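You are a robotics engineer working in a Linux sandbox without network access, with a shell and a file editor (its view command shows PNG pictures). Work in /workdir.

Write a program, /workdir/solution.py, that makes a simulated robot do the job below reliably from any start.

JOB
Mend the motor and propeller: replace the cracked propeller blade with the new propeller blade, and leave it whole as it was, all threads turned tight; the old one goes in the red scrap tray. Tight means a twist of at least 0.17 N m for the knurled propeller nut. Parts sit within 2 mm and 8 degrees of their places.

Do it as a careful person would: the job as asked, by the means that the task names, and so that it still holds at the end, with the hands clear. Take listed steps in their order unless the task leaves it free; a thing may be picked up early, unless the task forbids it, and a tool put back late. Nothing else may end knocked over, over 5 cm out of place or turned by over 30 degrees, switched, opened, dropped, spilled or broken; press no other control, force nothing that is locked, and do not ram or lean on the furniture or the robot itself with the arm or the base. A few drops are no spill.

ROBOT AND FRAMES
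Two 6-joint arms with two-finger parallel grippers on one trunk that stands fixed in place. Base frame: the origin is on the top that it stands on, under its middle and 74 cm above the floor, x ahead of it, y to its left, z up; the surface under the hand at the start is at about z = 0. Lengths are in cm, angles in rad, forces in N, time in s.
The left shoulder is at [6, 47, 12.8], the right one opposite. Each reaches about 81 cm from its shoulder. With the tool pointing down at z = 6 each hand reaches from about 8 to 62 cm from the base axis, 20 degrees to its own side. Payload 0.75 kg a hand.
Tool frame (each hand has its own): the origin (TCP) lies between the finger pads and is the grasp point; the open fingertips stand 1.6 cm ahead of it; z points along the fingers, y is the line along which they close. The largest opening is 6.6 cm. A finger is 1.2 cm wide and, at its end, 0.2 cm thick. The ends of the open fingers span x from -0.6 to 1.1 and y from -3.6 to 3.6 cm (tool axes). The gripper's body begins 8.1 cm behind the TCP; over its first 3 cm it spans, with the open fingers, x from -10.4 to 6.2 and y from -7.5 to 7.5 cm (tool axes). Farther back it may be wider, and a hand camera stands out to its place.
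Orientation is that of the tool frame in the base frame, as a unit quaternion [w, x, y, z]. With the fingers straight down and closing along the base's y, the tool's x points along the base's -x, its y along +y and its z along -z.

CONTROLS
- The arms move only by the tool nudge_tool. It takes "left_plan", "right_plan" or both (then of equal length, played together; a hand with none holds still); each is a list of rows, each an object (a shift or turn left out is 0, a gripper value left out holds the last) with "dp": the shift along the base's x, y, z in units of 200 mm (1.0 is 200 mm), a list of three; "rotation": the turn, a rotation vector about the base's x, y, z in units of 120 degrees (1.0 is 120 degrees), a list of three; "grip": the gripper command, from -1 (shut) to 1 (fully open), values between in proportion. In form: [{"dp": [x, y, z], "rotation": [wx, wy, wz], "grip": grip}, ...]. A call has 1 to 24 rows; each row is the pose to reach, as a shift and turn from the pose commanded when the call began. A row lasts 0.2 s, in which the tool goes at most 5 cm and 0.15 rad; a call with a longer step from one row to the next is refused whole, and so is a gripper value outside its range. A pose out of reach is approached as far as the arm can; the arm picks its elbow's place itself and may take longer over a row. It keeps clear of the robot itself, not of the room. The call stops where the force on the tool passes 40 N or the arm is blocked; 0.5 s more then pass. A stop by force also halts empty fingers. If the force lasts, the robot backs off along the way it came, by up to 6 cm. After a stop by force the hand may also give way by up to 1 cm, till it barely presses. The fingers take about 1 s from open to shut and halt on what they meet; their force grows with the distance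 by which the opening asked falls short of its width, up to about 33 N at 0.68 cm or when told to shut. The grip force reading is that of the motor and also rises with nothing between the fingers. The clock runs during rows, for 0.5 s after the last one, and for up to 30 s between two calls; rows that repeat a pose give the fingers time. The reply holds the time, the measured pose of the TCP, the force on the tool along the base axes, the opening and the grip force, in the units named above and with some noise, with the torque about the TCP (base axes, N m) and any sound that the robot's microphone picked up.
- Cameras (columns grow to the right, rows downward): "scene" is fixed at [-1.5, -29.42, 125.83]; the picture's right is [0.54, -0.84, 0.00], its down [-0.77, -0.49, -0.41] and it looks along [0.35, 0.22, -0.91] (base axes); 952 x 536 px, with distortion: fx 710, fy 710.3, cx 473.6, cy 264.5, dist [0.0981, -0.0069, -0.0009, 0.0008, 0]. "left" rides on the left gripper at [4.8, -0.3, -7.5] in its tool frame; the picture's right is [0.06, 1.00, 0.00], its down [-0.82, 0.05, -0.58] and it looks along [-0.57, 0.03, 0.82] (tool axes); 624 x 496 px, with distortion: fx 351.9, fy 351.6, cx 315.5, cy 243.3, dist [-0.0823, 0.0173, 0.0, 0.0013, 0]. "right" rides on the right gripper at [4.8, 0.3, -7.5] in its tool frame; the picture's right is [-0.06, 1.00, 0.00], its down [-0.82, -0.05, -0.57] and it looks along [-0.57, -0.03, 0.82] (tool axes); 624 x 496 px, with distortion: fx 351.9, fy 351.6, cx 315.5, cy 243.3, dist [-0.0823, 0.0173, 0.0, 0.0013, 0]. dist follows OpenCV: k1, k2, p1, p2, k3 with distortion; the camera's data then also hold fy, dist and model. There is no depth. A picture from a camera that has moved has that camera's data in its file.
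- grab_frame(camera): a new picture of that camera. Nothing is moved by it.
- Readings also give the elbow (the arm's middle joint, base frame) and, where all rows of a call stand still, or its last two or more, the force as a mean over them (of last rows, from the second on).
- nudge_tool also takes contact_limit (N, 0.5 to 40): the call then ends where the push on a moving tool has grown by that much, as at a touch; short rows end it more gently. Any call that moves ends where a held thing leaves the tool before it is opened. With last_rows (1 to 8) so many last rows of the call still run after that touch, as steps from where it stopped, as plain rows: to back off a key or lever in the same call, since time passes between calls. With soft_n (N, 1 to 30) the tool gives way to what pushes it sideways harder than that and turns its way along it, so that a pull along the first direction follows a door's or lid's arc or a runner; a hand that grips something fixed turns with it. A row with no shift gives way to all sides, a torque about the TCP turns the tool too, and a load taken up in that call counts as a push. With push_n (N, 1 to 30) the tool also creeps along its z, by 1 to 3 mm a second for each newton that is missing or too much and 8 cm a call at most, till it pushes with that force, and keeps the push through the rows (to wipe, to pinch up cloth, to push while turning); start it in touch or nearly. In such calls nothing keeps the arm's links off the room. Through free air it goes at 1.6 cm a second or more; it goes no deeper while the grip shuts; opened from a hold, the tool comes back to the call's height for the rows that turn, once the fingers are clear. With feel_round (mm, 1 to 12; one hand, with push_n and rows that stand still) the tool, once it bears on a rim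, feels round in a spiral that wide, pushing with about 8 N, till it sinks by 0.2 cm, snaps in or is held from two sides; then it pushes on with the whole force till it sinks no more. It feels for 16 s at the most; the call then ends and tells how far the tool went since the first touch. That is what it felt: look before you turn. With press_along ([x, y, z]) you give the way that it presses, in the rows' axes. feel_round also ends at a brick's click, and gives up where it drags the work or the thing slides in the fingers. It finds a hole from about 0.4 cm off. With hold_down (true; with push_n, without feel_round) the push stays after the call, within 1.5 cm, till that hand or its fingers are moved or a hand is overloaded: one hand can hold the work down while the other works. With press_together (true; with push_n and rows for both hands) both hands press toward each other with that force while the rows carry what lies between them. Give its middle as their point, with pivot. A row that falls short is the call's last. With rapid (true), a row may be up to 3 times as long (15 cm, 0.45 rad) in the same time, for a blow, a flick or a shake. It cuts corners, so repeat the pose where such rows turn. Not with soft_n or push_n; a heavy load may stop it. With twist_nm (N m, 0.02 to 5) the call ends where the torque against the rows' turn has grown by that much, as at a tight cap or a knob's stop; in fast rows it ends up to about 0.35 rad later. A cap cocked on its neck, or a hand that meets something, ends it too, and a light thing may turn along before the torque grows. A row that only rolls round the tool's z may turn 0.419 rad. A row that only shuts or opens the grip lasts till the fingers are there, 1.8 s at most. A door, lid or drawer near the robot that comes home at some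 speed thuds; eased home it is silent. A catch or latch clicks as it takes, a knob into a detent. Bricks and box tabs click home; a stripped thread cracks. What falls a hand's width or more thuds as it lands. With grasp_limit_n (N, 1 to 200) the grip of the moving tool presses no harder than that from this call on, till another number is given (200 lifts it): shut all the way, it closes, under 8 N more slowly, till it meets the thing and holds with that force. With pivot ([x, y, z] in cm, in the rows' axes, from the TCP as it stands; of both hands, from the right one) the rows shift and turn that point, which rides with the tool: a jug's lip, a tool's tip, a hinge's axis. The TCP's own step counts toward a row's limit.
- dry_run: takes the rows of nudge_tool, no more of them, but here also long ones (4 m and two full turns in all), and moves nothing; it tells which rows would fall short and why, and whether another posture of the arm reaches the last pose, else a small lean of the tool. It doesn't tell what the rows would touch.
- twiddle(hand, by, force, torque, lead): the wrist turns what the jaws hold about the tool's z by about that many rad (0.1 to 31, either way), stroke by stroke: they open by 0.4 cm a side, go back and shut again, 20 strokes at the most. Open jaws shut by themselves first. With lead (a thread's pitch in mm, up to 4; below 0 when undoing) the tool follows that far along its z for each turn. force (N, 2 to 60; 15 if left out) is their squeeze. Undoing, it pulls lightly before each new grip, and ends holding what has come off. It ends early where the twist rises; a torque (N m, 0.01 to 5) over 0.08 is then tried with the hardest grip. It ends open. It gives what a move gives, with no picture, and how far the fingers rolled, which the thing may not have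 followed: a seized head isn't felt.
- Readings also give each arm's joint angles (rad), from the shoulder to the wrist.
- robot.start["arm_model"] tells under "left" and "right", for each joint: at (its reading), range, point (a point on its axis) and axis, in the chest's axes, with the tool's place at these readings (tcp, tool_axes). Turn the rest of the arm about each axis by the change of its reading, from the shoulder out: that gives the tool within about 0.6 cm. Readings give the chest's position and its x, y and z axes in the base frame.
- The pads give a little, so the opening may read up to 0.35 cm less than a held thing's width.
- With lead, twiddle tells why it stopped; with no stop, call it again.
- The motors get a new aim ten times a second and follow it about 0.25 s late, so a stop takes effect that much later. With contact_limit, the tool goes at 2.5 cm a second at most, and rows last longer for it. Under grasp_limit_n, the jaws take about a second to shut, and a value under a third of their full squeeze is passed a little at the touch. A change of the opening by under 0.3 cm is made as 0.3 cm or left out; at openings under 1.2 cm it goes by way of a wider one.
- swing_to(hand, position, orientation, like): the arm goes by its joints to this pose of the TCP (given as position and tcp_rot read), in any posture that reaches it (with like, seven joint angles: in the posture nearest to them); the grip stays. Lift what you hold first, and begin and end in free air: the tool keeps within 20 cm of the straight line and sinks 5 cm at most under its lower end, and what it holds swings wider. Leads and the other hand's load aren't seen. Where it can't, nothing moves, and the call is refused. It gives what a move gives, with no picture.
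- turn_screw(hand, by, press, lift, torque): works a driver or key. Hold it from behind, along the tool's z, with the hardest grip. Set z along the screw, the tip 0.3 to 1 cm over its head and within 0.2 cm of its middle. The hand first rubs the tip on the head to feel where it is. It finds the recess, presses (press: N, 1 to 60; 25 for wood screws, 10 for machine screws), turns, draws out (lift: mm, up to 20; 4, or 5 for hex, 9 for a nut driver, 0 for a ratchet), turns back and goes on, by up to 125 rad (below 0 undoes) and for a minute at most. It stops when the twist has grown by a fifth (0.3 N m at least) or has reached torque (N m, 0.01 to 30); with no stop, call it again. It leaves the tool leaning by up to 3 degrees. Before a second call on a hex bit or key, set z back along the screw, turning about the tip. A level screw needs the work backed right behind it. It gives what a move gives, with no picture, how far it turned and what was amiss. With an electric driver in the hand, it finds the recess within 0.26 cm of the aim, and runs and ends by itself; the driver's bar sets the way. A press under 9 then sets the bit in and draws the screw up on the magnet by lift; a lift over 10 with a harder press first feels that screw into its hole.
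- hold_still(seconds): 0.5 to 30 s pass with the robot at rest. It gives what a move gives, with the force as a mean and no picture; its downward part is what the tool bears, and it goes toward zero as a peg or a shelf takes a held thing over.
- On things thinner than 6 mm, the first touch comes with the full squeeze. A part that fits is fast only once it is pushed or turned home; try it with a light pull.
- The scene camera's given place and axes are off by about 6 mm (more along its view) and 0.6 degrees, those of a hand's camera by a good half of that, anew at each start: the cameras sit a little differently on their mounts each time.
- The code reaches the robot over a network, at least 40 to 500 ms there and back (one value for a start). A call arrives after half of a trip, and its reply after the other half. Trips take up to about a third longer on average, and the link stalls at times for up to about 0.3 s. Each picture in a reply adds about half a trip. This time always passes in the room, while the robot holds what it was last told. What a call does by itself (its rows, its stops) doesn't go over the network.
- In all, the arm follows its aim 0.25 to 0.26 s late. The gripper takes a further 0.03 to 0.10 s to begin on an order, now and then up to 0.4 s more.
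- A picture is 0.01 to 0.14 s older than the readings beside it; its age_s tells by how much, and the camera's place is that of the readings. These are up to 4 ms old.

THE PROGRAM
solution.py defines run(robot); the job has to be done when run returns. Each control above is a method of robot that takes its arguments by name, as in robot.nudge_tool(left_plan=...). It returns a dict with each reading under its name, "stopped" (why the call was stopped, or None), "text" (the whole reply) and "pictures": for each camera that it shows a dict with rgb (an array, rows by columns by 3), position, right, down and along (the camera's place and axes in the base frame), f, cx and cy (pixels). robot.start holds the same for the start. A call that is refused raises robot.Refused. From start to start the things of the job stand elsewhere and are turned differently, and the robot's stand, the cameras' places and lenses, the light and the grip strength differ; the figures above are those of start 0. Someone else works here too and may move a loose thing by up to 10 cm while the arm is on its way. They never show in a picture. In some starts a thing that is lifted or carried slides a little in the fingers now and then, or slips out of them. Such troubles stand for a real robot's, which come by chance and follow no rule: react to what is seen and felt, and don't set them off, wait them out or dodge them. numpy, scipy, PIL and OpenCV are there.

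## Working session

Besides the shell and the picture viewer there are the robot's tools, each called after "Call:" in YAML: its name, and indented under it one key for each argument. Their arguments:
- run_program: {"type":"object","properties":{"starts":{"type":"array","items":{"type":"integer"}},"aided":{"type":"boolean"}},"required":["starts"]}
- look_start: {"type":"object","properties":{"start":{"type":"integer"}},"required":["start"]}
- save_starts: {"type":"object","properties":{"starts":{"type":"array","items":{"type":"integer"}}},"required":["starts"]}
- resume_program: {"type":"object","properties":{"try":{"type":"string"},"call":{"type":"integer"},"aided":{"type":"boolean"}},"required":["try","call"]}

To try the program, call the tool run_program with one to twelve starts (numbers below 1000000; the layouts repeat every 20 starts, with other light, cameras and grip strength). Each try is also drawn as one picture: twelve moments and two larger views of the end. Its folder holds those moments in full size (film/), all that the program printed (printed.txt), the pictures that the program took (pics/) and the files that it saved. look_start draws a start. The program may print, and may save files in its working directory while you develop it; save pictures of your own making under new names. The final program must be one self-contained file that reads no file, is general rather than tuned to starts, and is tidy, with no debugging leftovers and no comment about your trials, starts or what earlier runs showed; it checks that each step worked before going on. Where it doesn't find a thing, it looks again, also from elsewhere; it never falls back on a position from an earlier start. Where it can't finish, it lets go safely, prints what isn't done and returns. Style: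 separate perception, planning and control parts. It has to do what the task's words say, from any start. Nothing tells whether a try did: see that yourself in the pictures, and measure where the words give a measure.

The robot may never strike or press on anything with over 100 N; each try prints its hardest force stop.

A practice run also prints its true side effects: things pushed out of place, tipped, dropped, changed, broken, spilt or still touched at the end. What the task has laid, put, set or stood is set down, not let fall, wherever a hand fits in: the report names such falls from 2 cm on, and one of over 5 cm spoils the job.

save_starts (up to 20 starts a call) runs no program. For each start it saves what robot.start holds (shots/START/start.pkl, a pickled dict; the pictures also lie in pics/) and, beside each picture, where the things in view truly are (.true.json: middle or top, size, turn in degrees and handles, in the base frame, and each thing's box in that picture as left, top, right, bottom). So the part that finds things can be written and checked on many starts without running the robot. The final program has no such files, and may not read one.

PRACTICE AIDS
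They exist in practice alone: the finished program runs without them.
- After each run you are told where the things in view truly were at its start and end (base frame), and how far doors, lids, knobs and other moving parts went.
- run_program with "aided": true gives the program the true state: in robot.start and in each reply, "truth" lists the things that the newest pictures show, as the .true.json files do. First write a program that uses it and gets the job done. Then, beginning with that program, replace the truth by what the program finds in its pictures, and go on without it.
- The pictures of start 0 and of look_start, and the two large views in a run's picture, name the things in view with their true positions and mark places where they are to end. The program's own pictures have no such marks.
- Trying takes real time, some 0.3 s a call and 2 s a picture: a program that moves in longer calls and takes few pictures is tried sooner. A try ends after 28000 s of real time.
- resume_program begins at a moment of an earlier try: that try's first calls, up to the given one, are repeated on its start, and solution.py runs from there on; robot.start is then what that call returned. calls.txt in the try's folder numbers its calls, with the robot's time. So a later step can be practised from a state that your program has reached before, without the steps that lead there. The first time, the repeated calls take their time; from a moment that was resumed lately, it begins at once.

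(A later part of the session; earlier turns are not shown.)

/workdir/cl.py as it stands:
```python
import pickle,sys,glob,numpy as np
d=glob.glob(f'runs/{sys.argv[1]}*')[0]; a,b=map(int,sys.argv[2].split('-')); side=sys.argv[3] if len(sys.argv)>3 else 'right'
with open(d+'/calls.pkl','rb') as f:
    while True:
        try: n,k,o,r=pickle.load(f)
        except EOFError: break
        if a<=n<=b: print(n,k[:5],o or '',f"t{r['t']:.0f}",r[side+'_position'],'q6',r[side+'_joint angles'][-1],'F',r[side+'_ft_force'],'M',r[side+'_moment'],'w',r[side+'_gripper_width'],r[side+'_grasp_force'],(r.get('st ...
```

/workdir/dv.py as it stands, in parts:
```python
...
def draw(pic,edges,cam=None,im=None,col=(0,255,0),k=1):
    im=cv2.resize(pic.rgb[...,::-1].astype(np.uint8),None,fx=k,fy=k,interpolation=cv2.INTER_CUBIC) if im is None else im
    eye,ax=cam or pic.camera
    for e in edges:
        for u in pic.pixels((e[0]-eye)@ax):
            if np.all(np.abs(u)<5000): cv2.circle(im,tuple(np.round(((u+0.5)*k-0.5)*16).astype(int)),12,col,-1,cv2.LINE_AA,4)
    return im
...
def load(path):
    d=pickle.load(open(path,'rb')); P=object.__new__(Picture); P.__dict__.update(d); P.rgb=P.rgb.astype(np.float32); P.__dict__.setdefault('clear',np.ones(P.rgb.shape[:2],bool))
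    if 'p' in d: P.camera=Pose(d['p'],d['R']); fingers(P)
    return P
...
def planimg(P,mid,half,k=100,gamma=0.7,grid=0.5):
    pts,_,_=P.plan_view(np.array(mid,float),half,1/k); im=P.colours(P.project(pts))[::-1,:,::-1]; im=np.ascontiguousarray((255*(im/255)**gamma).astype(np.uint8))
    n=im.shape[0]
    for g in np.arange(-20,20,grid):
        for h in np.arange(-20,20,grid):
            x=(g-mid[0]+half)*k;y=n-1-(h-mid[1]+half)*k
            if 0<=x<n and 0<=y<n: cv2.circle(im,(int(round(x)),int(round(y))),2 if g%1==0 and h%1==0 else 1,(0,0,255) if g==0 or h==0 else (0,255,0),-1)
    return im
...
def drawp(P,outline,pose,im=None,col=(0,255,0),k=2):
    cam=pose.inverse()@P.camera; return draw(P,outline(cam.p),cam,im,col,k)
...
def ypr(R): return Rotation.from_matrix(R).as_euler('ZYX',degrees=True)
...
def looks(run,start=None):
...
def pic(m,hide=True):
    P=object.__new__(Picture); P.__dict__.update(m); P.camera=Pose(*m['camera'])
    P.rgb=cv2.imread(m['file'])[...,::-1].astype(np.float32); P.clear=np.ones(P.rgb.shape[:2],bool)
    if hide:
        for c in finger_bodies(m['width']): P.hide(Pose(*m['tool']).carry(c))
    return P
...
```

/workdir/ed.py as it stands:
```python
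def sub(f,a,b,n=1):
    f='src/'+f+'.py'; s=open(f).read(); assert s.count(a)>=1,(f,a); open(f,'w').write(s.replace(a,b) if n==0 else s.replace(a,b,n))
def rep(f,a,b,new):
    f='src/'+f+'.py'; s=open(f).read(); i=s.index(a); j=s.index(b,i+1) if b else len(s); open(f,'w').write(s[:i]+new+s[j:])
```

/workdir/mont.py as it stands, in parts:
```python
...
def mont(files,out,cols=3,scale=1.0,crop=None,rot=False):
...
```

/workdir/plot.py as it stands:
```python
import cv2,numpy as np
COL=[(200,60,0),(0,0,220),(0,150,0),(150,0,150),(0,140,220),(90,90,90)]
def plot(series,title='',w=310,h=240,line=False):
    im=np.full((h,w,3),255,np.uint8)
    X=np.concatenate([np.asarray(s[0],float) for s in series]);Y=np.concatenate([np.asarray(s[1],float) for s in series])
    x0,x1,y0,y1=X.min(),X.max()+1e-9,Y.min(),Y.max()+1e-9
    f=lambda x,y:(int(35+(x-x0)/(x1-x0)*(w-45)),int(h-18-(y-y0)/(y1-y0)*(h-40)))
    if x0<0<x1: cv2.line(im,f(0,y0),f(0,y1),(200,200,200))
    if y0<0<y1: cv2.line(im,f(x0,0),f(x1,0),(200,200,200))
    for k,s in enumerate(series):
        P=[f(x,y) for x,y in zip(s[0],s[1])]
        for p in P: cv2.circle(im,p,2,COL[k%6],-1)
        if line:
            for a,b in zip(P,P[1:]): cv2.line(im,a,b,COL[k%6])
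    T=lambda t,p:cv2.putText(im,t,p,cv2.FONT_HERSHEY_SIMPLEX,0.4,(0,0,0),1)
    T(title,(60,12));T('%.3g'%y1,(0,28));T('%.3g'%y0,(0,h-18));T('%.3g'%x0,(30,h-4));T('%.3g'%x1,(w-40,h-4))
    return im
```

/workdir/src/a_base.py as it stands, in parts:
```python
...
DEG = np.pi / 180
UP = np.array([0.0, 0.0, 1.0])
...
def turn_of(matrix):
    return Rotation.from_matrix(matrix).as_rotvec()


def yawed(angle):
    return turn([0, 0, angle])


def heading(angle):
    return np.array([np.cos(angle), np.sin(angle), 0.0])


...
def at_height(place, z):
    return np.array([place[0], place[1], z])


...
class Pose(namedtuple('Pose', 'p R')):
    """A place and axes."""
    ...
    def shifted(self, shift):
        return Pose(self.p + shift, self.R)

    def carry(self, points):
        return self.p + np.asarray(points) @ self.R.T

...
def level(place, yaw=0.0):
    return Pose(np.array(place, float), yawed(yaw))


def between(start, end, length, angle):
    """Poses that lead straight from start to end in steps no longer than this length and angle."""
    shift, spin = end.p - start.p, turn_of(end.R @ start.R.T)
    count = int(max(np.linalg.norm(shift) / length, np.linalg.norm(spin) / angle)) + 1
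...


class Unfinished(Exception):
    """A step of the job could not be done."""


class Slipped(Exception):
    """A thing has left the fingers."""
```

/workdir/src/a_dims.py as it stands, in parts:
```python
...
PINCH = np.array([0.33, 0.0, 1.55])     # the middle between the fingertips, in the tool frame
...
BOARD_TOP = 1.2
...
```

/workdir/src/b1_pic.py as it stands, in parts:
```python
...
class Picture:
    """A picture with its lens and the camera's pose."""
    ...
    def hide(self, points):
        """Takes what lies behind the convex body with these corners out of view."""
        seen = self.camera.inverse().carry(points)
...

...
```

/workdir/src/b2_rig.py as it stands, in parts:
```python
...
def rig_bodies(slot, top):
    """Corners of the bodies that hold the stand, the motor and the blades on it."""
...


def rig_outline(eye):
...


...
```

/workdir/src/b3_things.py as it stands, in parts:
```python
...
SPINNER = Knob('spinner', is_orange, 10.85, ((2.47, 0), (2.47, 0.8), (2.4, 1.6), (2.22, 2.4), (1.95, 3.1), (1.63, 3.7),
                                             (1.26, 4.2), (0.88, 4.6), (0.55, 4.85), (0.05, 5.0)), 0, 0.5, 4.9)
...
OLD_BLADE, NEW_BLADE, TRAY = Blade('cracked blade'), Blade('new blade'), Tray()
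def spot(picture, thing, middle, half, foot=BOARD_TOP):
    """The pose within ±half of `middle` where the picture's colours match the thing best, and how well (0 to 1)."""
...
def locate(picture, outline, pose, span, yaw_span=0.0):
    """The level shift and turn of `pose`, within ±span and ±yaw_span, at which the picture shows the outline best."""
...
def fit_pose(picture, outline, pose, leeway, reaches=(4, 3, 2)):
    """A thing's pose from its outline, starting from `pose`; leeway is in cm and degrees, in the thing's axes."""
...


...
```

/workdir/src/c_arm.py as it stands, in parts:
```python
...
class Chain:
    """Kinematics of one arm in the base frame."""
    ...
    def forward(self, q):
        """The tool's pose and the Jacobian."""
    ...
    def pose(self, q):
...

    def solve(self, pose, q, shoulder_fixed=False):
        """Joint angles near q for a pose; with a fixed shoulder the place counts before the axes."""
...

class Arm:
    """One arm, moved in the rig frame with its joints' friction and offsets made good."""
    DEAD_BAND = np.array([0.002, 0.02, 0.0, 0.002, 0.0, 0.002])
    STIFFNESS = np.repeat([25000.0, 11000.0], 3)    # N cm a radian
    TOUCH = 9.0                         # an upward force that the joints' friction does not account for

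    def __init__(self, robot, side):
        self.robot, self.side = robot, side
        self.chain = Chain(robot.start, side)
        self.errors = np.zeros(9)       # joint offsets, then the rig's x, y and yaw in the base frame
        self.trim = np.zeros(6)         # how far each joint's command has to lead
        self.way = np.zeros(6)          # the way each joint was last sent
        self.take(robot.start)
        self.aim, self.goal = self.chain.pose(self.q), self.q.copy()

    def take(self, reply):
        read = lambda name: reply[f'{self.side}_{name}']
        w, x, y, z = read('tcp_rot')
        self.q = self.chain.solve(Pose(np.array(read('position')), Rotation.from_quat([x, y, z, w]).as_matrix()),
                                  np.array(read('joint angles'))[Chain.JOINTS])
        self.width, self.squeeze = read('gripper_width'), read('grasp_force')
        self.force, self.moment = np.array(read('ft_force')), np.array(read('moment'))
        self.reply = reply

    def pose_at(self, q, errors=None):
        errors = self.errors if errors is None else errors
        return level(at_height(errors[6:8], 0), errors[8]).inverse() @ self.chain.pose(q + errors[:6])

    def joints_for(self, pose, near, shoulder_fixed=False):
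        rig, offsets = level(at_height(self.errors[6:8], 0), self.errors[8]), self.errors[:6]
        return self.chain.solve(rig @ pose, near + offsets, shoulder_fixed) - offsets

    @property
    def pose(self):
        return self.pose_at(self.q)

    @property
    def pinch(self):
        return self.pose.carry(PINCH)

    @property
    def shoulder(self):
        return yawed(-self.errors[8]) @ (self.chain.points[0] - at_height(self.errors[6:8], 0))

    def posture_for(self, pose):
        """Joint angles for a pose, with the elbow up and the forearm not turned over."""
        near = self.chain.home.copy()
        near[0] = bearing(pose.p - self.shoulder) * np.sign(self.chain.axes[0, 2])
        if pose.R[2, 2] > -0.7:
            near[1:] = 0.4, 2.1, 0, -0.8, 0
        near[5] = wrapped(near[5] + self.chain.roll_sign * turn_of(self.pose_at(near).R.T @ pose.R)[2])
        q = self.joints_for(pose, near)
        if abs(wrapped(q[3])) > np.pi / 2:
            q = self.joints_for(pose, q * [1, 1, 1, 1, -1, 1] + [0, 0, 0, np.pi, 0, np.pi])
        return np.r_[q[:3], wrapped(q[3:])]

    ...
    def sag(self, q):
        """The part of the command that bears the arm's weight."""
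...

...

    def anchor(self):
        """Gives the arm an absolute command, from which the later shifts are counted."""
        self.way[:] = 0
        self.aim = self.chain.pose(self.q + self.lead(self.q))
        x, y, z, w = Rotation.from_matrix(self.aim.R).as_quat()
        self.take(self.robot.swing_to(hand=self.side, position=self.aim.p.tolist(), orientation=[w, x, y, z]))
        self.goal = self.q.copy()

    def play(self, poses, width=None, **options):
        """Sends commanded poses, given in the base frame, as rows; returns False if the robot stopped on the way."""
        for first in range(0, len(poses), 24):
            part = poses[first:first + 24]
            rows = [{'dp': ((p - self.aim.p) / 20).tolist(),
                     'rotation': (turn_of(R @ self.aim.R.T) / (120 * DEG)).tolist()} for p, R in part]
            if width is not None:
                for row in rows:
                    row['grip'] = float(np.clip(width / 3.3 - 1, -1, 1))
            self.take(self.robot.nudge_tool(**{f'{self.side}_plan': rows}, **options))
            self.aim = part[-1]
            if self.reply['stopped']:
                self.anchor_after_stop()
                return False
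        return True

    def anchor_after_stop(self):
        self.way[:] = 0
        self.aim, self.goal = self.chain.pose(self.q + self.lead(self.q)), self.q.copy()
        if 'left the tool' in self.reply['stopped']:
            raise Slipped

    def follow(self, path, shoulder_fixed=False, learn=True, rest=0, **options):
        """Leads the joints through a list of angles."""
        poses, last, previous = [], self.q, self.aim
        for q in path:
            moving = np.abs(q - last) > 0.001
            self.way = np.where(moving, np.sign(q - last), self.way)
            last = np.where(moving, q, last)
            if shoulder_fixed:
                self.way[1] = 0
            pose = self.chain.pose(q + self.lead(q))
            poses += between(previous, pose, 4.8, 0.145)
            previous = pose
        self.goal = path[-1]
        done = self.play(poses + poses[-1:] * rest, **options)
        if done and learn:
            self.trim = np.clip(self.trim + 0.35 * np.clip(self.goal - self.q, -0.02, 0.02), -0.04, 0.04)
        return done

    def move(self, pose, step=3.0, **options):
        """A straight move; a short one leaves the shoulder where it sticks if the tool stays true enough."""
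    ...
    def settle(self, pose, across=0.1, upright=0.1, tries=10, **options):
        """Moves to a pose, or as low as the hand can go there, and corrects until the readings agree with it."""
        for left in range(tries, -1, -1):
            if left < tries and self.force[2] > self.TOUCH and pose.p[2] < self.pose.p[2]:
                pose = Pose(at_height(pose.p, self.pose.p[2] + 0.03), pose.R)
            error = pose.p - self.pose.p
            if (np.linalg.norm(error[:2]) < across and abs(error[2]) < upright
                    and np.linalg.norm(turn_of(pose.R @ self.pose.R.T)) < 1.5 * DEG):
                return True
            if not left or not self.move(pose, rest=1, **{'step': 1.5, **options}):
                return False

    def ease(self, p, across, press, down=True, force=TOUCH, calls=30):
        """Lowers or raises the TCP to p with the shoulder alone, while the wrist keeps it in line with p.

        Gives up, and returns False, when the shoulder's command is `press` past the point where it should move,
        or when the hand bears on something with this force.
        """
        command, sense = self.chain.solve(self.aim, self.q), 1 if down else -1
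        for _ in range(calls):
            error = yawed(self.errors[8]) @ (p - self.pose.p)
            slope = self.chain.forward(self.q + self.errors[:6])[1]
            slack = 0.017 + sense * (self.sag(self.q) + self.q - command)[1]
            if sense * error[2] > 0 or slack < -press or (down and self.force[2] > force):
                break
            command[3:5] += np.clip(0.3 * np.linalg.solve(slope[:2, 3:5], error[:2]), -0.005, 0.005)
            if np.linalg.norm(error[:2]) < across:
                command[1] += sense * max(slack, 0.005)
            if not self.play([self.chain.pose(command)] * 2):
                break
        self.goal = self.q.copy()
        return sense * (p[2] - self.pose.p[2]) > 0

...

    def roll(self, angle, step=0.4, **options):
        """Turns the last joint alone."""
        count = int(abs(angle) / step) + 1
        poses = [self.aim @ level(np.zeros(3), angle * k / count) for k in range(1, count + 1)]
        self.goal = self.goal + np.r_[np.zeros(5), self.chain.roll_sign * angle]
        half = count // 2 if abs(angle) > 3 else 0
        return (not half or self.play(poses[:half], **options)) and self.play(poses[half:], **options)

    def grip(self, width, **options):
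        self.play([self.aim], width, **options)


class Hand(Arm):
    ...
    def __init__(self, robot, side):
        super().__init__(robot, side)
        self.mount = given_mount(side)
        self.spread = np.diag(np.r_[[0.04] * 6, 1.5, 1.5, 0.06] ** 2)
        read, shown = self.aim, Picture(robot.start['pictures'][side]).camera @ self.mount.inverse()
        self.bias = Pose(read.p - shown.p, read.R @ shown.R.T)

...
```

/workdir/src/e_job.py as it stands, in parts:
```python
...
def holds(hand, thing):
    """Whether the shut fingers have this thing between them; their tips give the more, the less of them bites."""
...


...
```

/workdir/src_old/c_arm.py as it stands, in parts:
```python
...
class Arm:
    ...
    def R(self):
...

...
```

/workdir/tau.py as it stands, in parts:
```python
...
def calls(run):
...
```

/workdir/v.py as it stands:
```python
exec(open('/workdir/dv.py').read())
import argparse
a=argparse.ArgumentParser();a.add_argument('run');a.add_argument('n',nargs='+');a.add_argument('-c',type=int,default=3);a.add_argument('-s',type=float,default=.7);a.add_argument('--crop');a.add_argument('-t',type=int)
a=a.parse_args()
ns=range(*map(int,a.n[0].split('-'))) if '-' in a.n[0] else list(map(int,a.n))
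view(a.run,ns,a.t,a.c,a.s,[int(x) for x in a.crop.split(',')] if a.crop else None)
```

View /workdir/tmp/m.png

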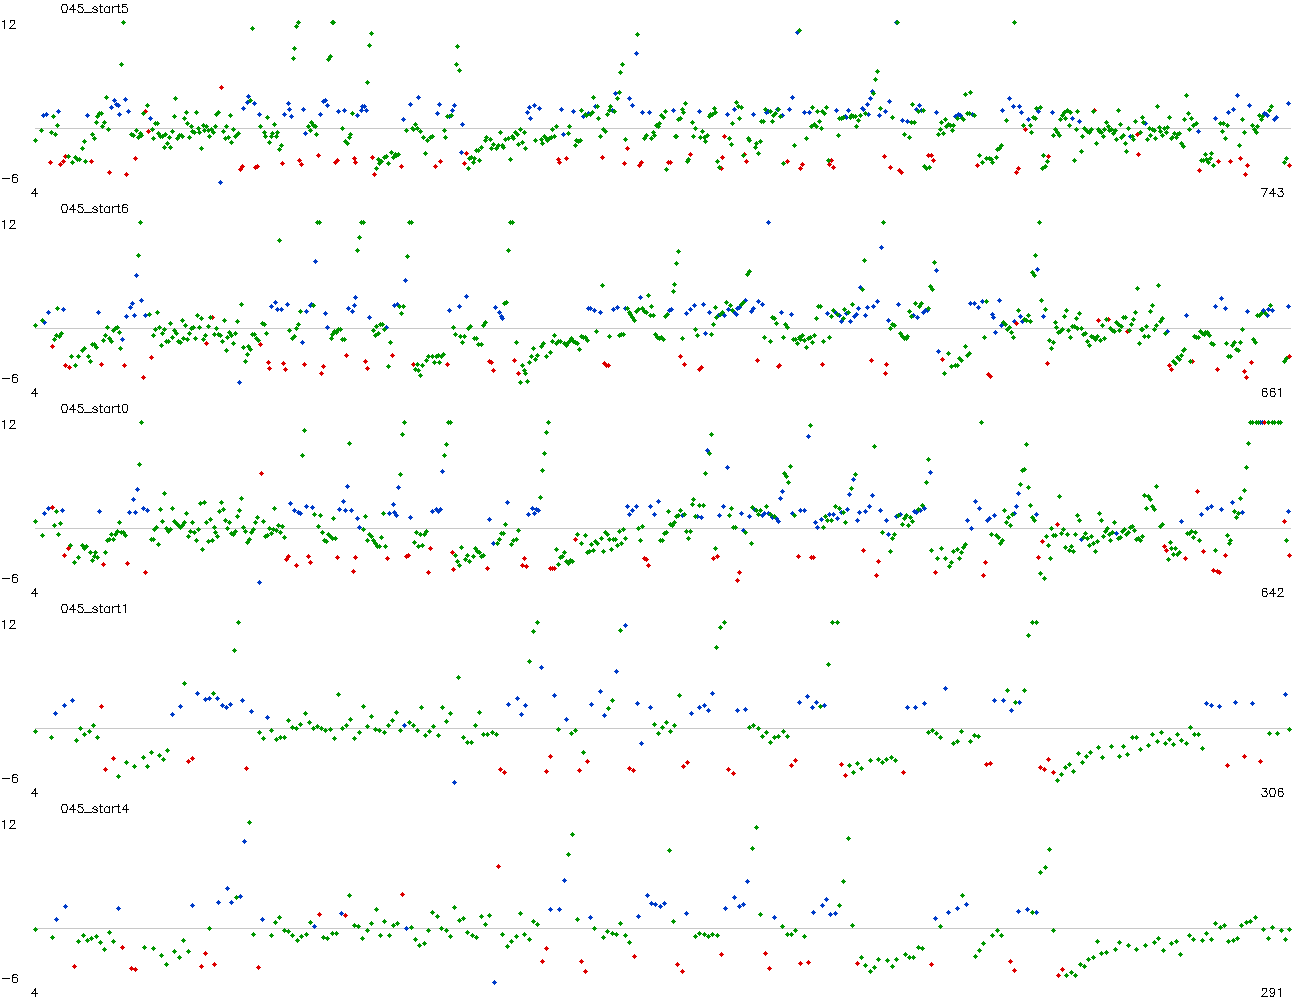

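```bash
cd /workdir; python3 - <<'E'
exec(open('/workdir/dv.py').read())
for st,a,b in ((4,240,300),(1,270,310)):
    A=looks('045',st); ax=np.array([33,-6.5 if st==1 else -1.5,0])
    for n,m in A.items():
        if a<=n<=b: print(st,n,m['side'][0],'tool',m['tool'][0],ypr(m['tool'][1]@np.diag([-1,1,-1])).round(0),[(np.array(t['centre'])-ax,t['yaw']) for t in m['truth'] or [] if t['name']=='propeller blade' and t['centre'][2]<2.5])
E
python3 v.py 045 250-293 -t 4 -c 4 -s 0.5
```

```text
4 250 l tool [-1.47 15.31 17.41] [0. 0. 1.] [(array([ 8.6, 17.9,  1.5]), -91.0)]
4 253 l tool [ 8.68 21.61  6.38] [-91.   2.   0.] [(array([16.8, 14.4,  1.5]), -165.0)]
4 255 l tool [ 4.71 22.86 17.12] [-0. -0.  0.] [(array([16.8, 14.4,  1.5]), -165.0)]
4 257 l tool [10.2  29.91 17.11] [-0.  0.  0.] [(array([16.8, 14.4,  1.5]), -165.0)]
4 259 l tool [10.34 15.1  17.44] [0. 0. 0.] [(array([16.8, 14.4,  1.5]), -165.0)]
4 263 l tool [21.77 15.12  5.58] [-168.    2.    0.] [(array([16.8, 14.4,  1.5]), -165.0)]
4 267 l tool [20.25 14.98  4.78] [-163.    2.    0.] [(array([16.8, 14.4,  1.5]), -165.0)]
4 270 l tool [20.34 15.06  3.1 ] [-163.    2.   -0.] [(array([16.8, 14.4,  1.5]), -165.0)]
4 284 l tool [18.84 14.31  4.69] [-167.    2.   -0.] [(array([16.8, 14.1,  1.5]), -170.0)]
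4 288 l tool [20.48 14.3   5.79] [-172.    2.   -0.] [(array([16.8, 14.1,  1.5]), -170.0)]
4 292 l tool [19.05 13.7   5.19] [-172.    2.   -0.] [(array([16.8, 14.1,  1.5]), -170.0)]
1 271 l tool [-11.08  -1.65   5.72] [-90.   2.   0.] []
1 288 r tool [-11.49  -2.02   5.78] [-89.  13.   0.] [(array([-11.4,  -5.3,   1.5]), -90.0)]
1 290 r tool [-11.4   -1.67   4.38] [-89.  13.   0.] [(array([-11.4,  -5.3,   1.5]), -90.0)]
1 292 r tool [-11.56  -2.03   5.9 ] [-89.  13.  -0.] [(array([-11.4,  -5.3,   1.5]), -90.0)]
1 294 r tool [-11.42  -1.63   4.46] [-89.  13.  -0.] [(array([-11.4,  -5.3,   1.5]), -90.0)]
1 296 r tool [-11.5   -2.08   5.93] [-89.  13.   0.] [(array([-11.4,  -5.3,   1.5]), -90.0)]
1 298 r tool [-11.48  -1.69   4.44] [-89.  13.  -0.] [(array([-11.4,  -5.3,   1.5]), -90.0)]
1 300 r tool [-11.47  -1.97   5.98] [-89.  13.   0.] [(array([-11.4,  -5.3,   1.5]), -90.0)]
1 302 r tool [-12.14  -1.81   6.19] [-84.  13.   0.] [(array([-11.4,  -5.3,   1.5]), -90.0)]
1 304 r tool [-11.39  -1.73   6.28] [-90.  13.   0.] [(array([-11.4,  -5.3,   1.5]), -90.0)]
1 307 r tool [-11.44  -1.59   4.41] [-89.  13.  -0.] [(array([-11.4,  -5.3,   1.5]), -90.0)]
```

View /workdir/tmp/m.png

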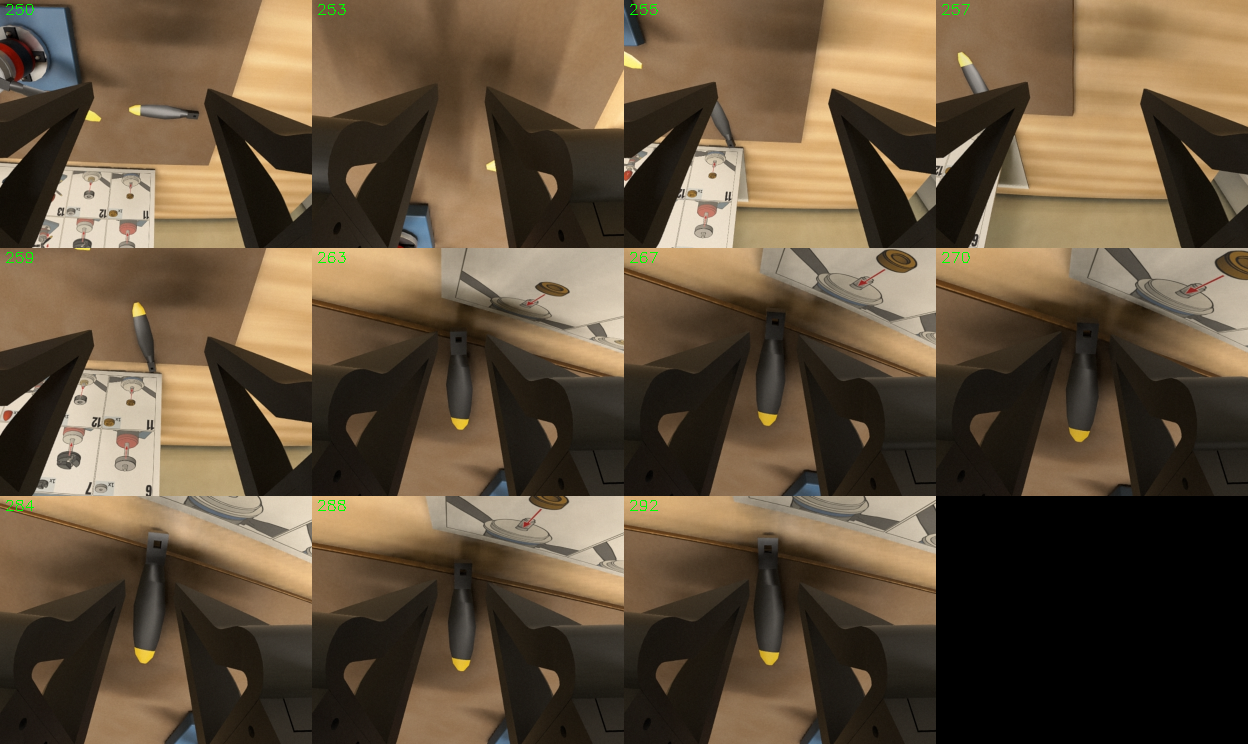

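```bash
cd /workdir; cat > tmp/ov.py <<'E'
exec(open('/workdir/dv.py').read())
ims=[]
for st,ns in ((4,(263,267,270)),(1,(288,290,300))):
    A=looks('045',st); ax=np.array([33,-6.5 if st==1 else -1.5,0])
    for n in ns:
        P=pic(A[n]); im=draw(P,rig_outline(P.camera.p))
        t=[t for t in A[n]['truth'] if t['name']=='propeller blade' and t['centre'][2]<2.5][0]
        y=t['yaw']*DEG; pose=level(at_height(np.array(t['centre'])-ax-4.77*heading(y),BOARD_TOP+0.87),y)
        im=drawp(P,NEW_BLADE.outline,pose,im,(0,0,255),1)
        for c in rig_bodies(-1.05,13.1): P.hide(c)
        sc,p=spot(P,NEW_BLADE,pose.p,3); print(n,sc,p.p-pose.p,P.agreeing,A[n]['jump'])
        ims.append(cv2.resize(im,None,fx=.7,fy=.7,interpolation=cv2.INTER_AREA))
mont(ims,'tmp/m.png',3)
E
python3 tmp/ov.py; python3 cl.py 045_start4 260-284 left | cut -c1-120
```

```text
263 0.8179292 [0.25 0.   0.  ] [0. 0.] [ 0.04  0.01 -0.07]
267 0.88691515 [ 0.5  -0.25  0.  ] [0. 0.] [ 0.01  0.   -0.11]
270 0.8437038 [ 0.5  -0.25  0.  ] [0. 0.] [ 0.04 -0.04  0.02]
288 0.44195202 [-2.5  0.   0. ] [0.97 0.  ] [-0.04  0.01 -0.1 ]
290 3.7492908e-17 [-1.    2.75  0.  ] [0.9 0. ] [-0.   -0.04 -0.03]
300 0.44587216 [-2.5  0.   0. ] [0.91 0.  ] [-0.05  0.01  0.05]
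260 nudge  t390 [52.15, 13.13, 8.91] q6 -1.6 F [-11.7, 9.6, -2.2] M [0.01, 0.0, -0.02] w 2.76 0.2 
261 nudge  t392 [54.44, 13.52, 6.23] q6 -2.286 F [-4.2, 1.5, 1.9] M [0.08, 0.18, 0.02] w 2.76 0.0 
262 nudge  t393 [54.61, 13.36, 5.26] q6 -2.295 F [7.0, -5.1, 2.3] M [0.14, 0.09, 0.02] w 2.76 0.0 
264 nudge  t397 [54.75, 13.27, 6.55] q6 -2.295 F [-9.6, 6.5, -2.8] M [-0.08, -0.17, 0.0] w 2.76 0.0 
265 nudge  t398 [53.24, 13.22, 6.06] q6 -2.203 F [13.9, -10.7, 0.3] M [0.09, 0.17, -0.01] w 2.76 0.1 
266 nudge  t399 [53.13, 13.2, 4.51] q6 -2.194 F [8.4, -6.3, 1.3] M [0.13, 0.14, 0.0] w 2.76 0.0 
268 nudge  t403 [53.33, 13.15, 3.59] q6 -2.201 F [5.1, -3.7, 2.4] M [0.14, 0.17, 0.03] w 2.76 0.1 
269 nudge  t404 [53.18, 13.32, 2.7] q6 -2.199 F [-11.0, 8.6, 1.7] M [-0.04, -0.18, -0.03] w 2.76 0.1 
271 nudge  t408 [52.59, 13.02, 2.73] q6 -2.231 F [13.1, -6.8, 6.2] M [0.2, 0.19, -0.03] w 2.77 0.3 
272 nudge  t409 [52.59, 13.01, 2.7] q6 -2.231 F [6.2, 0.4, 16.0] M [0.4, 0.23, -0.05] w 2.79 1.5 
273 nudge  t410 [52.18, 12.8, 2.72] q6 -2.232 F [1.3, 3.3, -0.2] M [-0.26, -0.06, -0.01] w 2.76 0.1 
274 nudge  t411 [51.72, 12.43, 2.71] q6 -2.231 F [1.1, 2.4, 3.8] M [-0.09, -0.19, -0.09] w 2.77 0.6 
275 nudge  t412 [51.7, 12.42, 2.7] q6 -2.231 F [2.4, 0.0, 4.6] M [0.03, -0.11, -0.02] w 2.76 0.0 
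276 nudge  t413 [51.7, 12.42, 2.7] q6 -2.229 F [8.1, -4.9, 5.6] M [0.11, 0.13, -0.01] w 2.74 0.0 
277 nudge  t414 [51.56, 12.44, 2.71] q6 -2.231 F [-8.7, 6.8, 1.0] M [-0.06, -0.23, -0.02] w 2.76 0.1 
278 nudge  t415 [51.56, 12.42, 2.7] q6 -2.231 F [7.2, -6.4, 10.7] M [0.29, 0.32, 0.06] w 2.78 0.1 
279 nudge  t416 [51.56, 12.43, 2.71] q6 -2.231 F [-1.5, -0.3, 5.4] M [0.1, 0.05, 0.06] w 2.78 0.5 
280 nudge  t418 [51.57, 12.43, 2.71] q6 -2.231 F [-5.0, 3.4, 2.7] M [0.01, 0.01, 0.04] w 2.77 0.6 
281 nudge  t419 [51.69, 12.52, 2.72] q6 -2.232 F [1.3, -1.4, 5.5] M [0.2, 0.21, 0.02] w 1.65 33.5 
282 nudge  t420 [51.73, 12.3, 2.72] q6 -2.232 F [3.9, -5.4, 4.8] M [0.11, 0.17, 0.02] w 2.81 0.0 
283 nudge  t420 [51.72, 12.58, 4.27] q6 -2.232 F [-11.0, 7.7, -1.2] M [-0.17, -0.1, -0.01] w 2.85 0.0 
```

View /workdir/tmp/m.png

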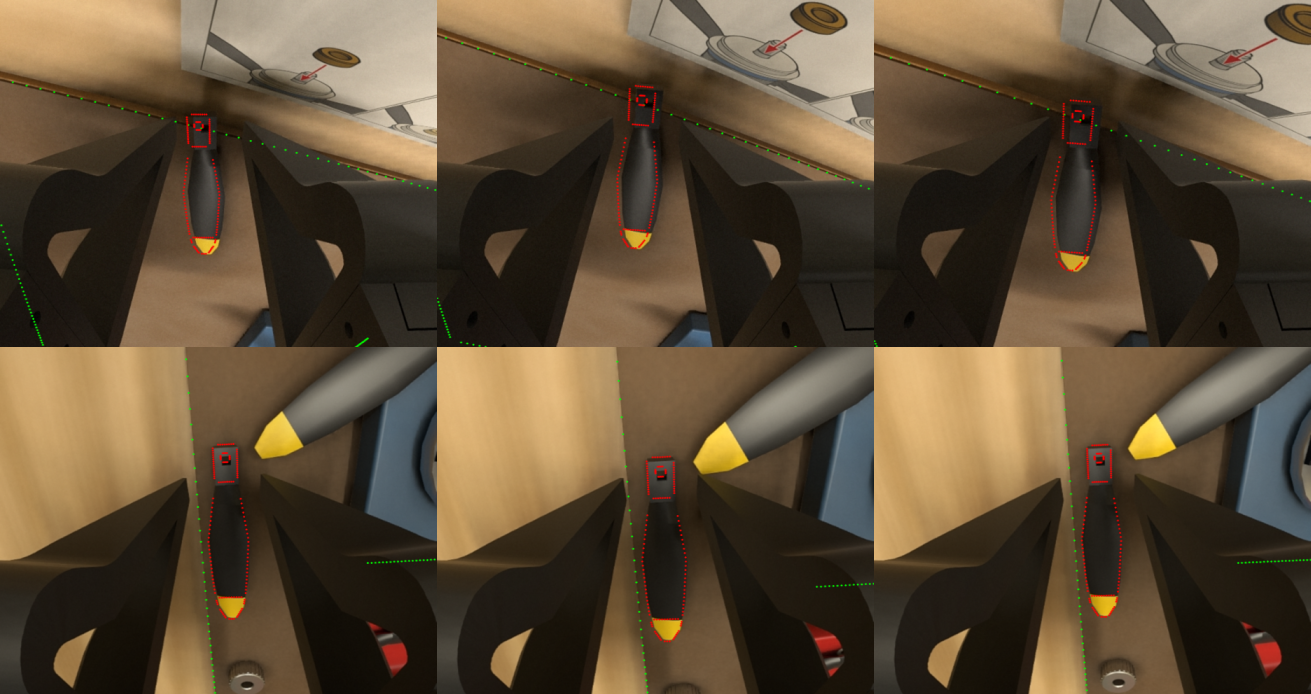

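```bash
cd /workdir; grep -h STOP runs/04*/printed.txt runs/03*/printed.txt | sed 's/.*STOP [0-9]*//' | sed 's/row [0-9]*/row N/' | sort | uniq -c | sort -rn | head; grep -h TEXT runs/04*/printed.txt | sed 's/.*TEXT [0-9]*//' | sort | uniq -c; python3 - <<'E'
import sys; sys.argv=['x']; __name__='m'
exec(open('/workdir/tau.py').read())
for n,k,o,r in calls('045_start0'):
    if n==629: print(list(r.keys())); print({k:v for k,v in r.items() if not k.startswith(('left','right'))})
E
python3 - <<'E'
import cv2,numpy as np
from mont import mont
import glob
ims=[cv2.resize(cv2.imread(glob.glob(f'shots/{s}/pics/*scene*.png')[0]),None,fx=.45,fy=.45,interpolation=cv2.INTER_AREA) for s in (0,1,2,3,4,5,7,9,11,12,14,18)]
mont(ims,'tmp/m.png',3)
E
```

```text
      5  stopped in row N (right hand): the torque grew by the amount asked; the commanded pose is now the measured one
      2  stopped in row N (right hand): the held thing left the tool; the commanded pose is now the measured one
     10  heard: pop
      2  heard: snap
['stopped', 't', 'left_position', 'left_tcp_rot', 'left_ft_force', 'left_moment', 'left_gripper_width', 'left_grasp_force', 'left_joint angles', 'left_elbow', 'right_position', 'right_tcp_rot', 'right_ft_force', 'right_moment', 'right_gripper_width', 'right_grasp_force', 'right_joint angles', 'right_elbow', "right joints allow a turn about the tool's z of", 'chest position', 'chest axes', 'heard']
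{'stopped': None, 't': 774.1, 'chest position': [0.0, -0.03, 12.81], 'chest axes': [[1.0, 0.0, 0.0003], [0.0, 1.0, 0.0], [-0.0003, 0.0, 1.0]], 'heard': 'snap'}
```

View /workdir/tmp/m.png

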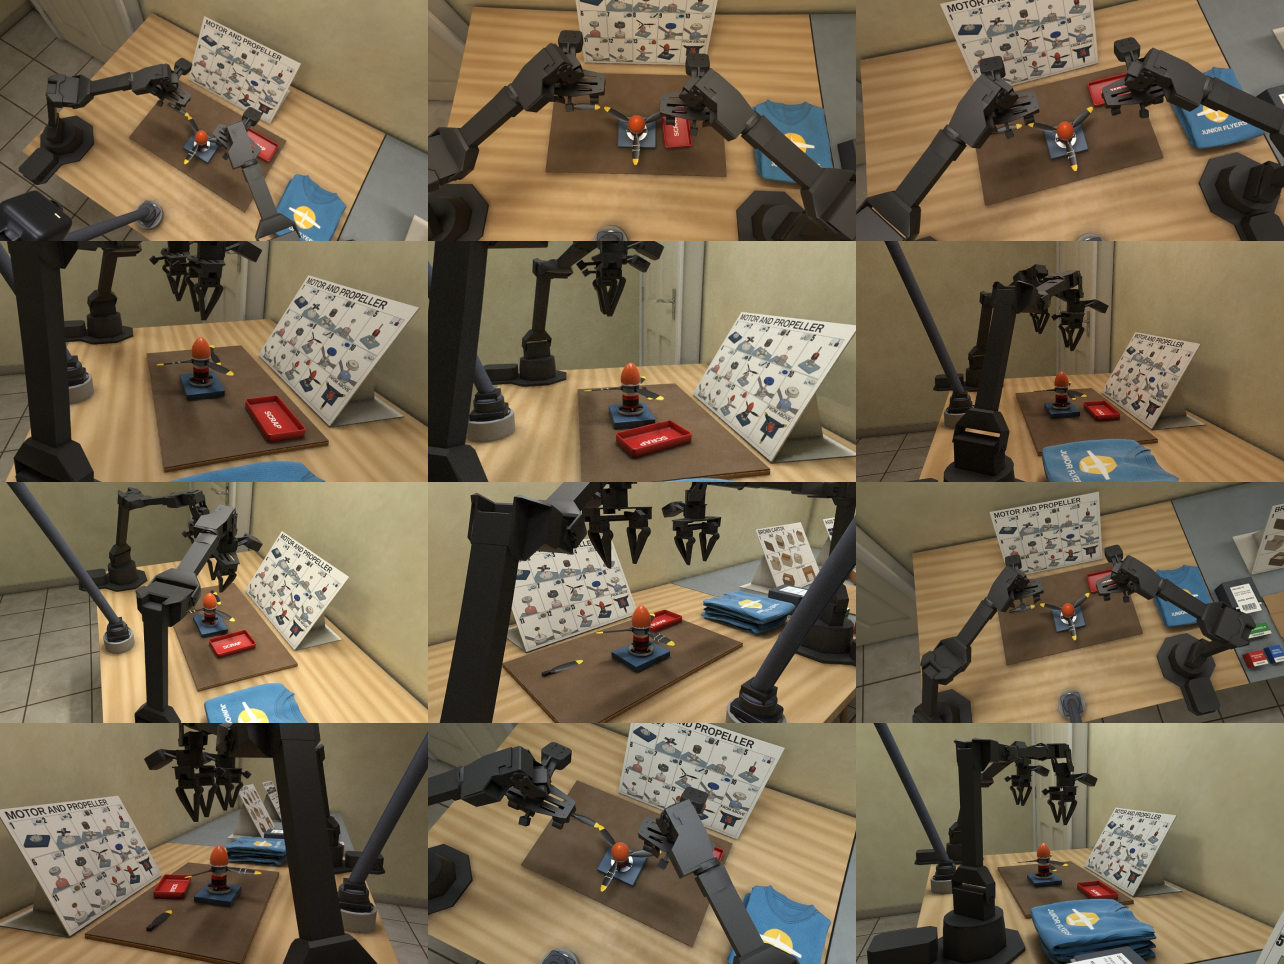

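```bash
cd /workdir; grep -B3 -A3 "left the tool" runs/04*/printed.txt runs/03*/printed.txt | cut -c1-220; cat runs/045_start0/calls.txt | awk '{print $4}' | sort | uniq -c; python3 - <<'E'
exec(open('/workdir/dv.py').read())
st=pickle.load(open('shots/11/start.pkl','rb')); P=Picture(st['pictures']['scene'])
im=planimg(P,(5,0,0),20,12,1.0,5); cv2.imwrite('tmp/m.png',im)
E
```

```text
runs/043_start5/printed.txt-   T  | rey hub [0.  0.2 9.4] y-64 t4 | d blade [ 2.5 -5.3  9.5] y-66 t4
runs/043_start5/printed.txt-   243 lift [-0.01  0.18  9.71] [-64.    1.2  -0.9] 11.17 [-3.4 -4.4 -2.5] 1.03
runs/043_start5/printed.txt-   T  | rey hub [0.  0.2 9.2] y-63 t0 | d blade [ 2.8 -5.3 10.5] y-66 t4
runs/043_start5/printed.txt:  STOP 245 stopped in row 16 (right hand): the held thing left the tool; the commanded pose is now the measured one
runs/043_start5/printed.txt-FAILED 245 Slipped() drive:1569|scrap_blade:1365|set_down:1117|travel:1047|swing:938|follow:920|play:897|anchor_after_stop:905
--
runs/038_start3/printed.txt- g4.91  TEXT 30 heard: pop
runs/038_start3/printed.txt-
runs/038_start3/printed.txt-[4] take off the nut #43 t64 p12
runs/038_start3/printed.txt: g2.38 g2.38 g2.38 g2.34 g2.33 g2.32 g2.33 g2.33 g2.33  STOP 108 stopped in row 5 (right hand): the held thing left the tool; the commanded pose is now the measured one
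runs/038_start3/printed.txt-FAILED 108 Slipped() drive:1475|unscrew:1234|roll:962|play:881|anchor_after_stop:889
     69 grab_frame
    571 nudge_tool
      2 swing_to
```

View /workdir/tmp/m.png

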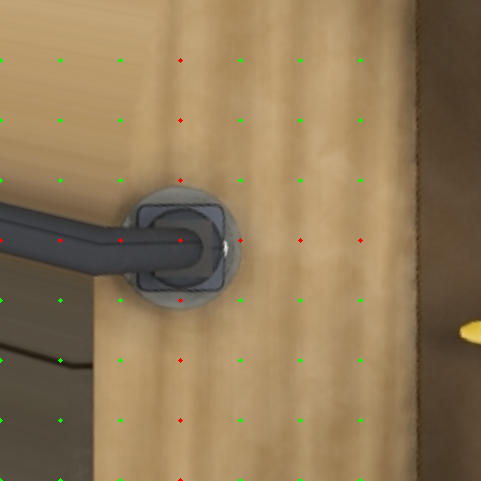

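```bash
cd /workdir; cp -r src tmp/src_045; python3 - <<'E'
exec(open('ed.py').read())
rep('a_base','class Unfinished','', '''class Unfinished(Exception):
    """A step of the job cannot be done."""


class Mishap(Exception):
    """A step of the job has gone wrong and is worth another try."""


''')
# ---- arm
rep('c_arm','class Arm:','    def pose_at','''class Arm:
    """One arm, moved in the rig frame with its joints' friction and offsets made good."""
    DEAD_BAND = np.array([0.002, 0.02, 0.0, 0.002, 0.0, 0.002])
    STIFFNESS = np.repeat([25000.0, 11000.0], 3)    # N cm a radian
    FRICTION = 110.0                    # of the shoulder, in N cm
    WRIST = 20.0                        # its distance behind the TCP
    TOUCH = 3.5                         # the least push that stands out from the noise

    def __init__(self, robot, side):
        self.robot, self.side = robot, side
        self.chain = Chain(robot.start, side)
        self.other = None               # the robot's other arm
        self.thing = self.held = None   # what the hand carries, and its pose in the tool frame
        self.pressing = None            # the force with which the hand bears down on the motor, while it holds that
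        self.errors = np.zeros(9)       # joint offsets, then the rig's x, y and yaw in the base frame
        self.take(robot.start)
        self.reset_aim()

    def take(self, reply):
        read = lambda name: reply[f'{self.side}_{name}']
        w, x, y, z = read('tcp_rot')
        self.q = self.chain.solve(Pose(np.array(read('position')), Rotation.from_quat([x, y, z, w]).as_matrix()),
                                  np.array(read('joint angles'))[Chain.JOINTS])
        self.width, self.force, self.moment = read('gripper_width'), np.array(read('ft_force')), np.array(read('moment'))
        self.heard = reply.get('heard') or ''

    def reset_aim(self):
        """Takes the command to be the one that just keeps the arm where it is."""
        self.trim = np.zeros(6)         # how far each joint's command has to lead
        self.way = np.zeros(6)          # the way each joint was last sent
        self.aim = self.chain.pose(self.q + self.sag(self.q))

''')
sub('c_arm','''    def posture_for(self''','''    @property
    def push(self):
        """The upward force on a sinking tool as the shoulder feels it; the elbow's friction does not show in that."""
        pose, J = self.chain.forward(self.q)
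        lever = J[:3, 1] - np.cross(J[3:, 1], self.WRIST * pose.R[:, 2])
        return (lever @ self.force + self.FRICTION) / lever[2]

    def posture_for(self''')
rep('c_arm','    def anchor(self)','    def follow(','''    def anchor(self):
        """Gives the arm an absolute command, from which the later shifts are counted."""
        self.reset_aim()
        x, y, z, w = Rotation.from_matrix(self.aim.R).as_quat()
        self.take(self.robot.swing_to(hand=self.side, position=self.aim.p.tolist(), orientation=[w, x, y, z]))

    def play(self, poses, width=None, **options):
        """Sends commanded poses, given in the base frame, as rows; returns False if the robot stopped on the way."""
        for first in range(0, len(poses), 24):
            part = poses[first:first + 24]
            rows = [{'dp': ((p - self.aim.p) / 20).tolist(),
                     'rotation': (turn_of(R @ self.aim.R.T) / (120 * DEG)).tolist()} for p, R in part]
            if width is not None:
                for row in rows:
                    row['grip'] = float(np.clip(width / 3.3 - 1, -1, 1))
            reply = self.robot.nudge_tool(**{f'{self.side}_plan': rows}, **options)
            self.aim, stopped = part[-1], reply['stopped'] or ''
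            for arm in (self, self.other):
                arm.take(reply)
                if stopped:
                    arm.reset_aim()
            if 'left the tool' in stopped or (self.thing and self.width < 0.6 * self.thing.width):
                raise Mishap('a part has slipped out of the fingers')
            if stopped:
                return False
        return True

''')
sub('c_arm','''        self.goal = path[-1]
''','')
sub('c_arm','np.clip(self.goal - self.q','np.clip(path[-1] - self.q')
sub('c_arm','self.force[2] > self.TOUCH and','self.push > self.TOUCH and')
rep('c_arm','    def ease(','    def roll(','''    def ease(self, p, across, push=TOUCH):
        """Lowers the TCP to p with the shoulder alone, while the wrist keeps it in line with p to within `across`.

        Returns False if the hand bears on something with this push, or sets off a sound, before it is there.
        """
        command = self.chain.solve(self.aim, self.q)
        for _ in range(45):
            error = yawed(self.errors[8]) @ (p - self.pose.p)
            slack = 0.017 + (self.sag(self.q) + self.q - command)[1]
            if error[2] > 0 or slack < -0.03 - 0.002 * push:
                break
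            if np.linalg.norm(error[:2]) > across / 2:
                slope = self.chain.forward(self.q + self.errors[:6])[1]
                command[3:5] += np.clip(0.3 * np.linalg.solve(slope[:2, 3:5], error[:2]), -0.005, 0.005)
            if np.linalg.norm(error[:2]) < across:
                command[1] += max(slack, 0.005)
            if not self.play([self.chain.pose(command)] * 2) or self.push > push or self.heard:
                break
        return self.pose.p[2] < p[2]

    def bear_down(self, force):
        """Presses straight down, with about this force, on the fixed thing that the hand holds."""
        command = self.q + self.sag(self.q) - force * self.chain.forward(self.q)[1][2] / self.STIFFNESS
        command[1] += 0.014 * (force > 0)
        self.pressing = force
        self.play(between(self.aim, self.chain.pose(command), 1.0, 0.1))

''')
sub('c_arm','''        self.goal = self.goal + np.r_[np.zeros(5), self.chain.roll_sign * angle]
''','')
sub('c_arm','''    def grip(self, width, **options):
        self.play([self.aim], width, **options)
''','''    def grip(self, width):
        self.thing = self.held = None
        self.play([self.aim], width)

    def rise(self, height, **options):
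        self.move(self.pose.shifted(height * UP), learn=False, **options)

    @property
    def carried(self):
        """The pose of the thing in the hand."""
        return self.pose @ self.held

    @property
    def load(self):
        """Points, in the tool frame, on the outline of what the hand carries."""
        return self.held.carry(self.thing.body) if self.thing else np.zeros((0, 3))
''')
sub('c_arm','''read, shown = self.aim, Picture''','''read, shown = self.chain.pose(self.q), Picture''')
E
grep -n "self.goal\|self.reply\|squeeze" src/c_arm.py; grep -n "def pinch\|def shoulder" -A3 src/c_arm.py
```

```text
92:    def pinch(self):
93-        return self.pose.carry(PINCH)
94-
95-    @property
96:    def shoulder(self):
97-        return yawed(-self.errors[8]) @ (self.chain.points[0] - at_height(self.errors[6:8], 0))
98-
99-    @property
```

```bash
cd /workdir; cat > tmp/t1.py <<'E'
exec(open('/workdir/dv.py').read())
ims=[]
for st in (0,1,4,5,6):
    A=looks('045',st); ax=np.array([33,-6.5 if st==1 else -1.5,0])
    cps=[pickle.load(open(f,'rb'))[0] for f in sorted(glob.glob(f'runs/045_start{st}/cp_*.pkl'),key=lambda f:int(f.split('_')[-1][:-4]))]
    n=max(n for n in A if n<cps[11]); P=pic(A[n])
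    t=[t for t in A[n]['truth'] if t['name']=='red scrap tray' and 'centre' in t][0]; c=np.array(t['centre'])-ax
    sc,p=spot(P,TRAY,c,3); print(st,n,sc,p.p-c,np.degrees(p.yaw),t['yaw'])
    ims.append(cv2.resize(drawp(P,TRAY.outline,p,None,(0,255,0),1),None,fx=.5,fy=.5,interpolation=cv2.INTER_AREA))
for st in (0,5,6):
    A=looks('045',st); cps=[pickle.load(open(f,'rb'))[0] for f in sorted(glob.glob(f'runs/045_start{st}/cp_*.pkl'),key=lambda f:int(f.split('_')[-1][:-4]))]
    n=[n for n in A if n>cps[21] and A[n]['width']<5 and A[n]['tool'][0][2]>14][0]; P=pic(A[n]); T=Pose(*A[n]['tool'])
    pose=level(T.p-(SPINNER.bite+PINCH[2])*UP)
    q,ag=fit_pose(P,SPINNER.outline,locate(P,SPINNER.outline,pose,0.3),(0.2,0.2,0.1,2,2,0.01))
    t=[t for t in A[n]['truth'] if t['name']=='orange spinner'][0]
    print(st,n,q.p-pose.p,ypr(q.R),ag,np.array(t['centre'])-[33,-1.5,0]-q.carry([0,0,2.47]),t['tilt'])
    ims.append(cv2.resize(drawp(P,SPINNER.outline,q,None,(0,255,0),1),None,fx=.5,fy=.5,interpolation=cv2.INTER_AREA))
mont(ims,'tmp/m.png',4)
E
python3 tmp/t1.py
```

```text
0 256 0.6931284 [ 0.25  0.25 -1.1 ] 88.0 -90.0
1 236 0.69114476 [-0.25  0.75 -1.1 ] 15.999999999999996 7.0
4 230 0.7210441 [-0.25  0.25 -1.1 ] 24.0 -162.0
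5 244 0.5535651 [-0.25  0.   -1.1 ] 96.00000000000001 89.0
6 246 0.7021579 [ 0.5  0.  -1.1] 84.0 -90.0
0 608 [ 0.02  0.04 -0.15] [-0.    0.23 -0.43] [0.73] [-0.03  0.23  0.1 ] 1
5 720 [ 0.03  0.01 -0.17] [-0.01  0.34 -2.22] [0.67] [-0.14 -0.02  0.3 ] 0
6 640 [ 0.01 -0.04 -0.22] [-0.01  0.44 -2.21] [0.67] [-0.28  0.01  0.31] 0
```

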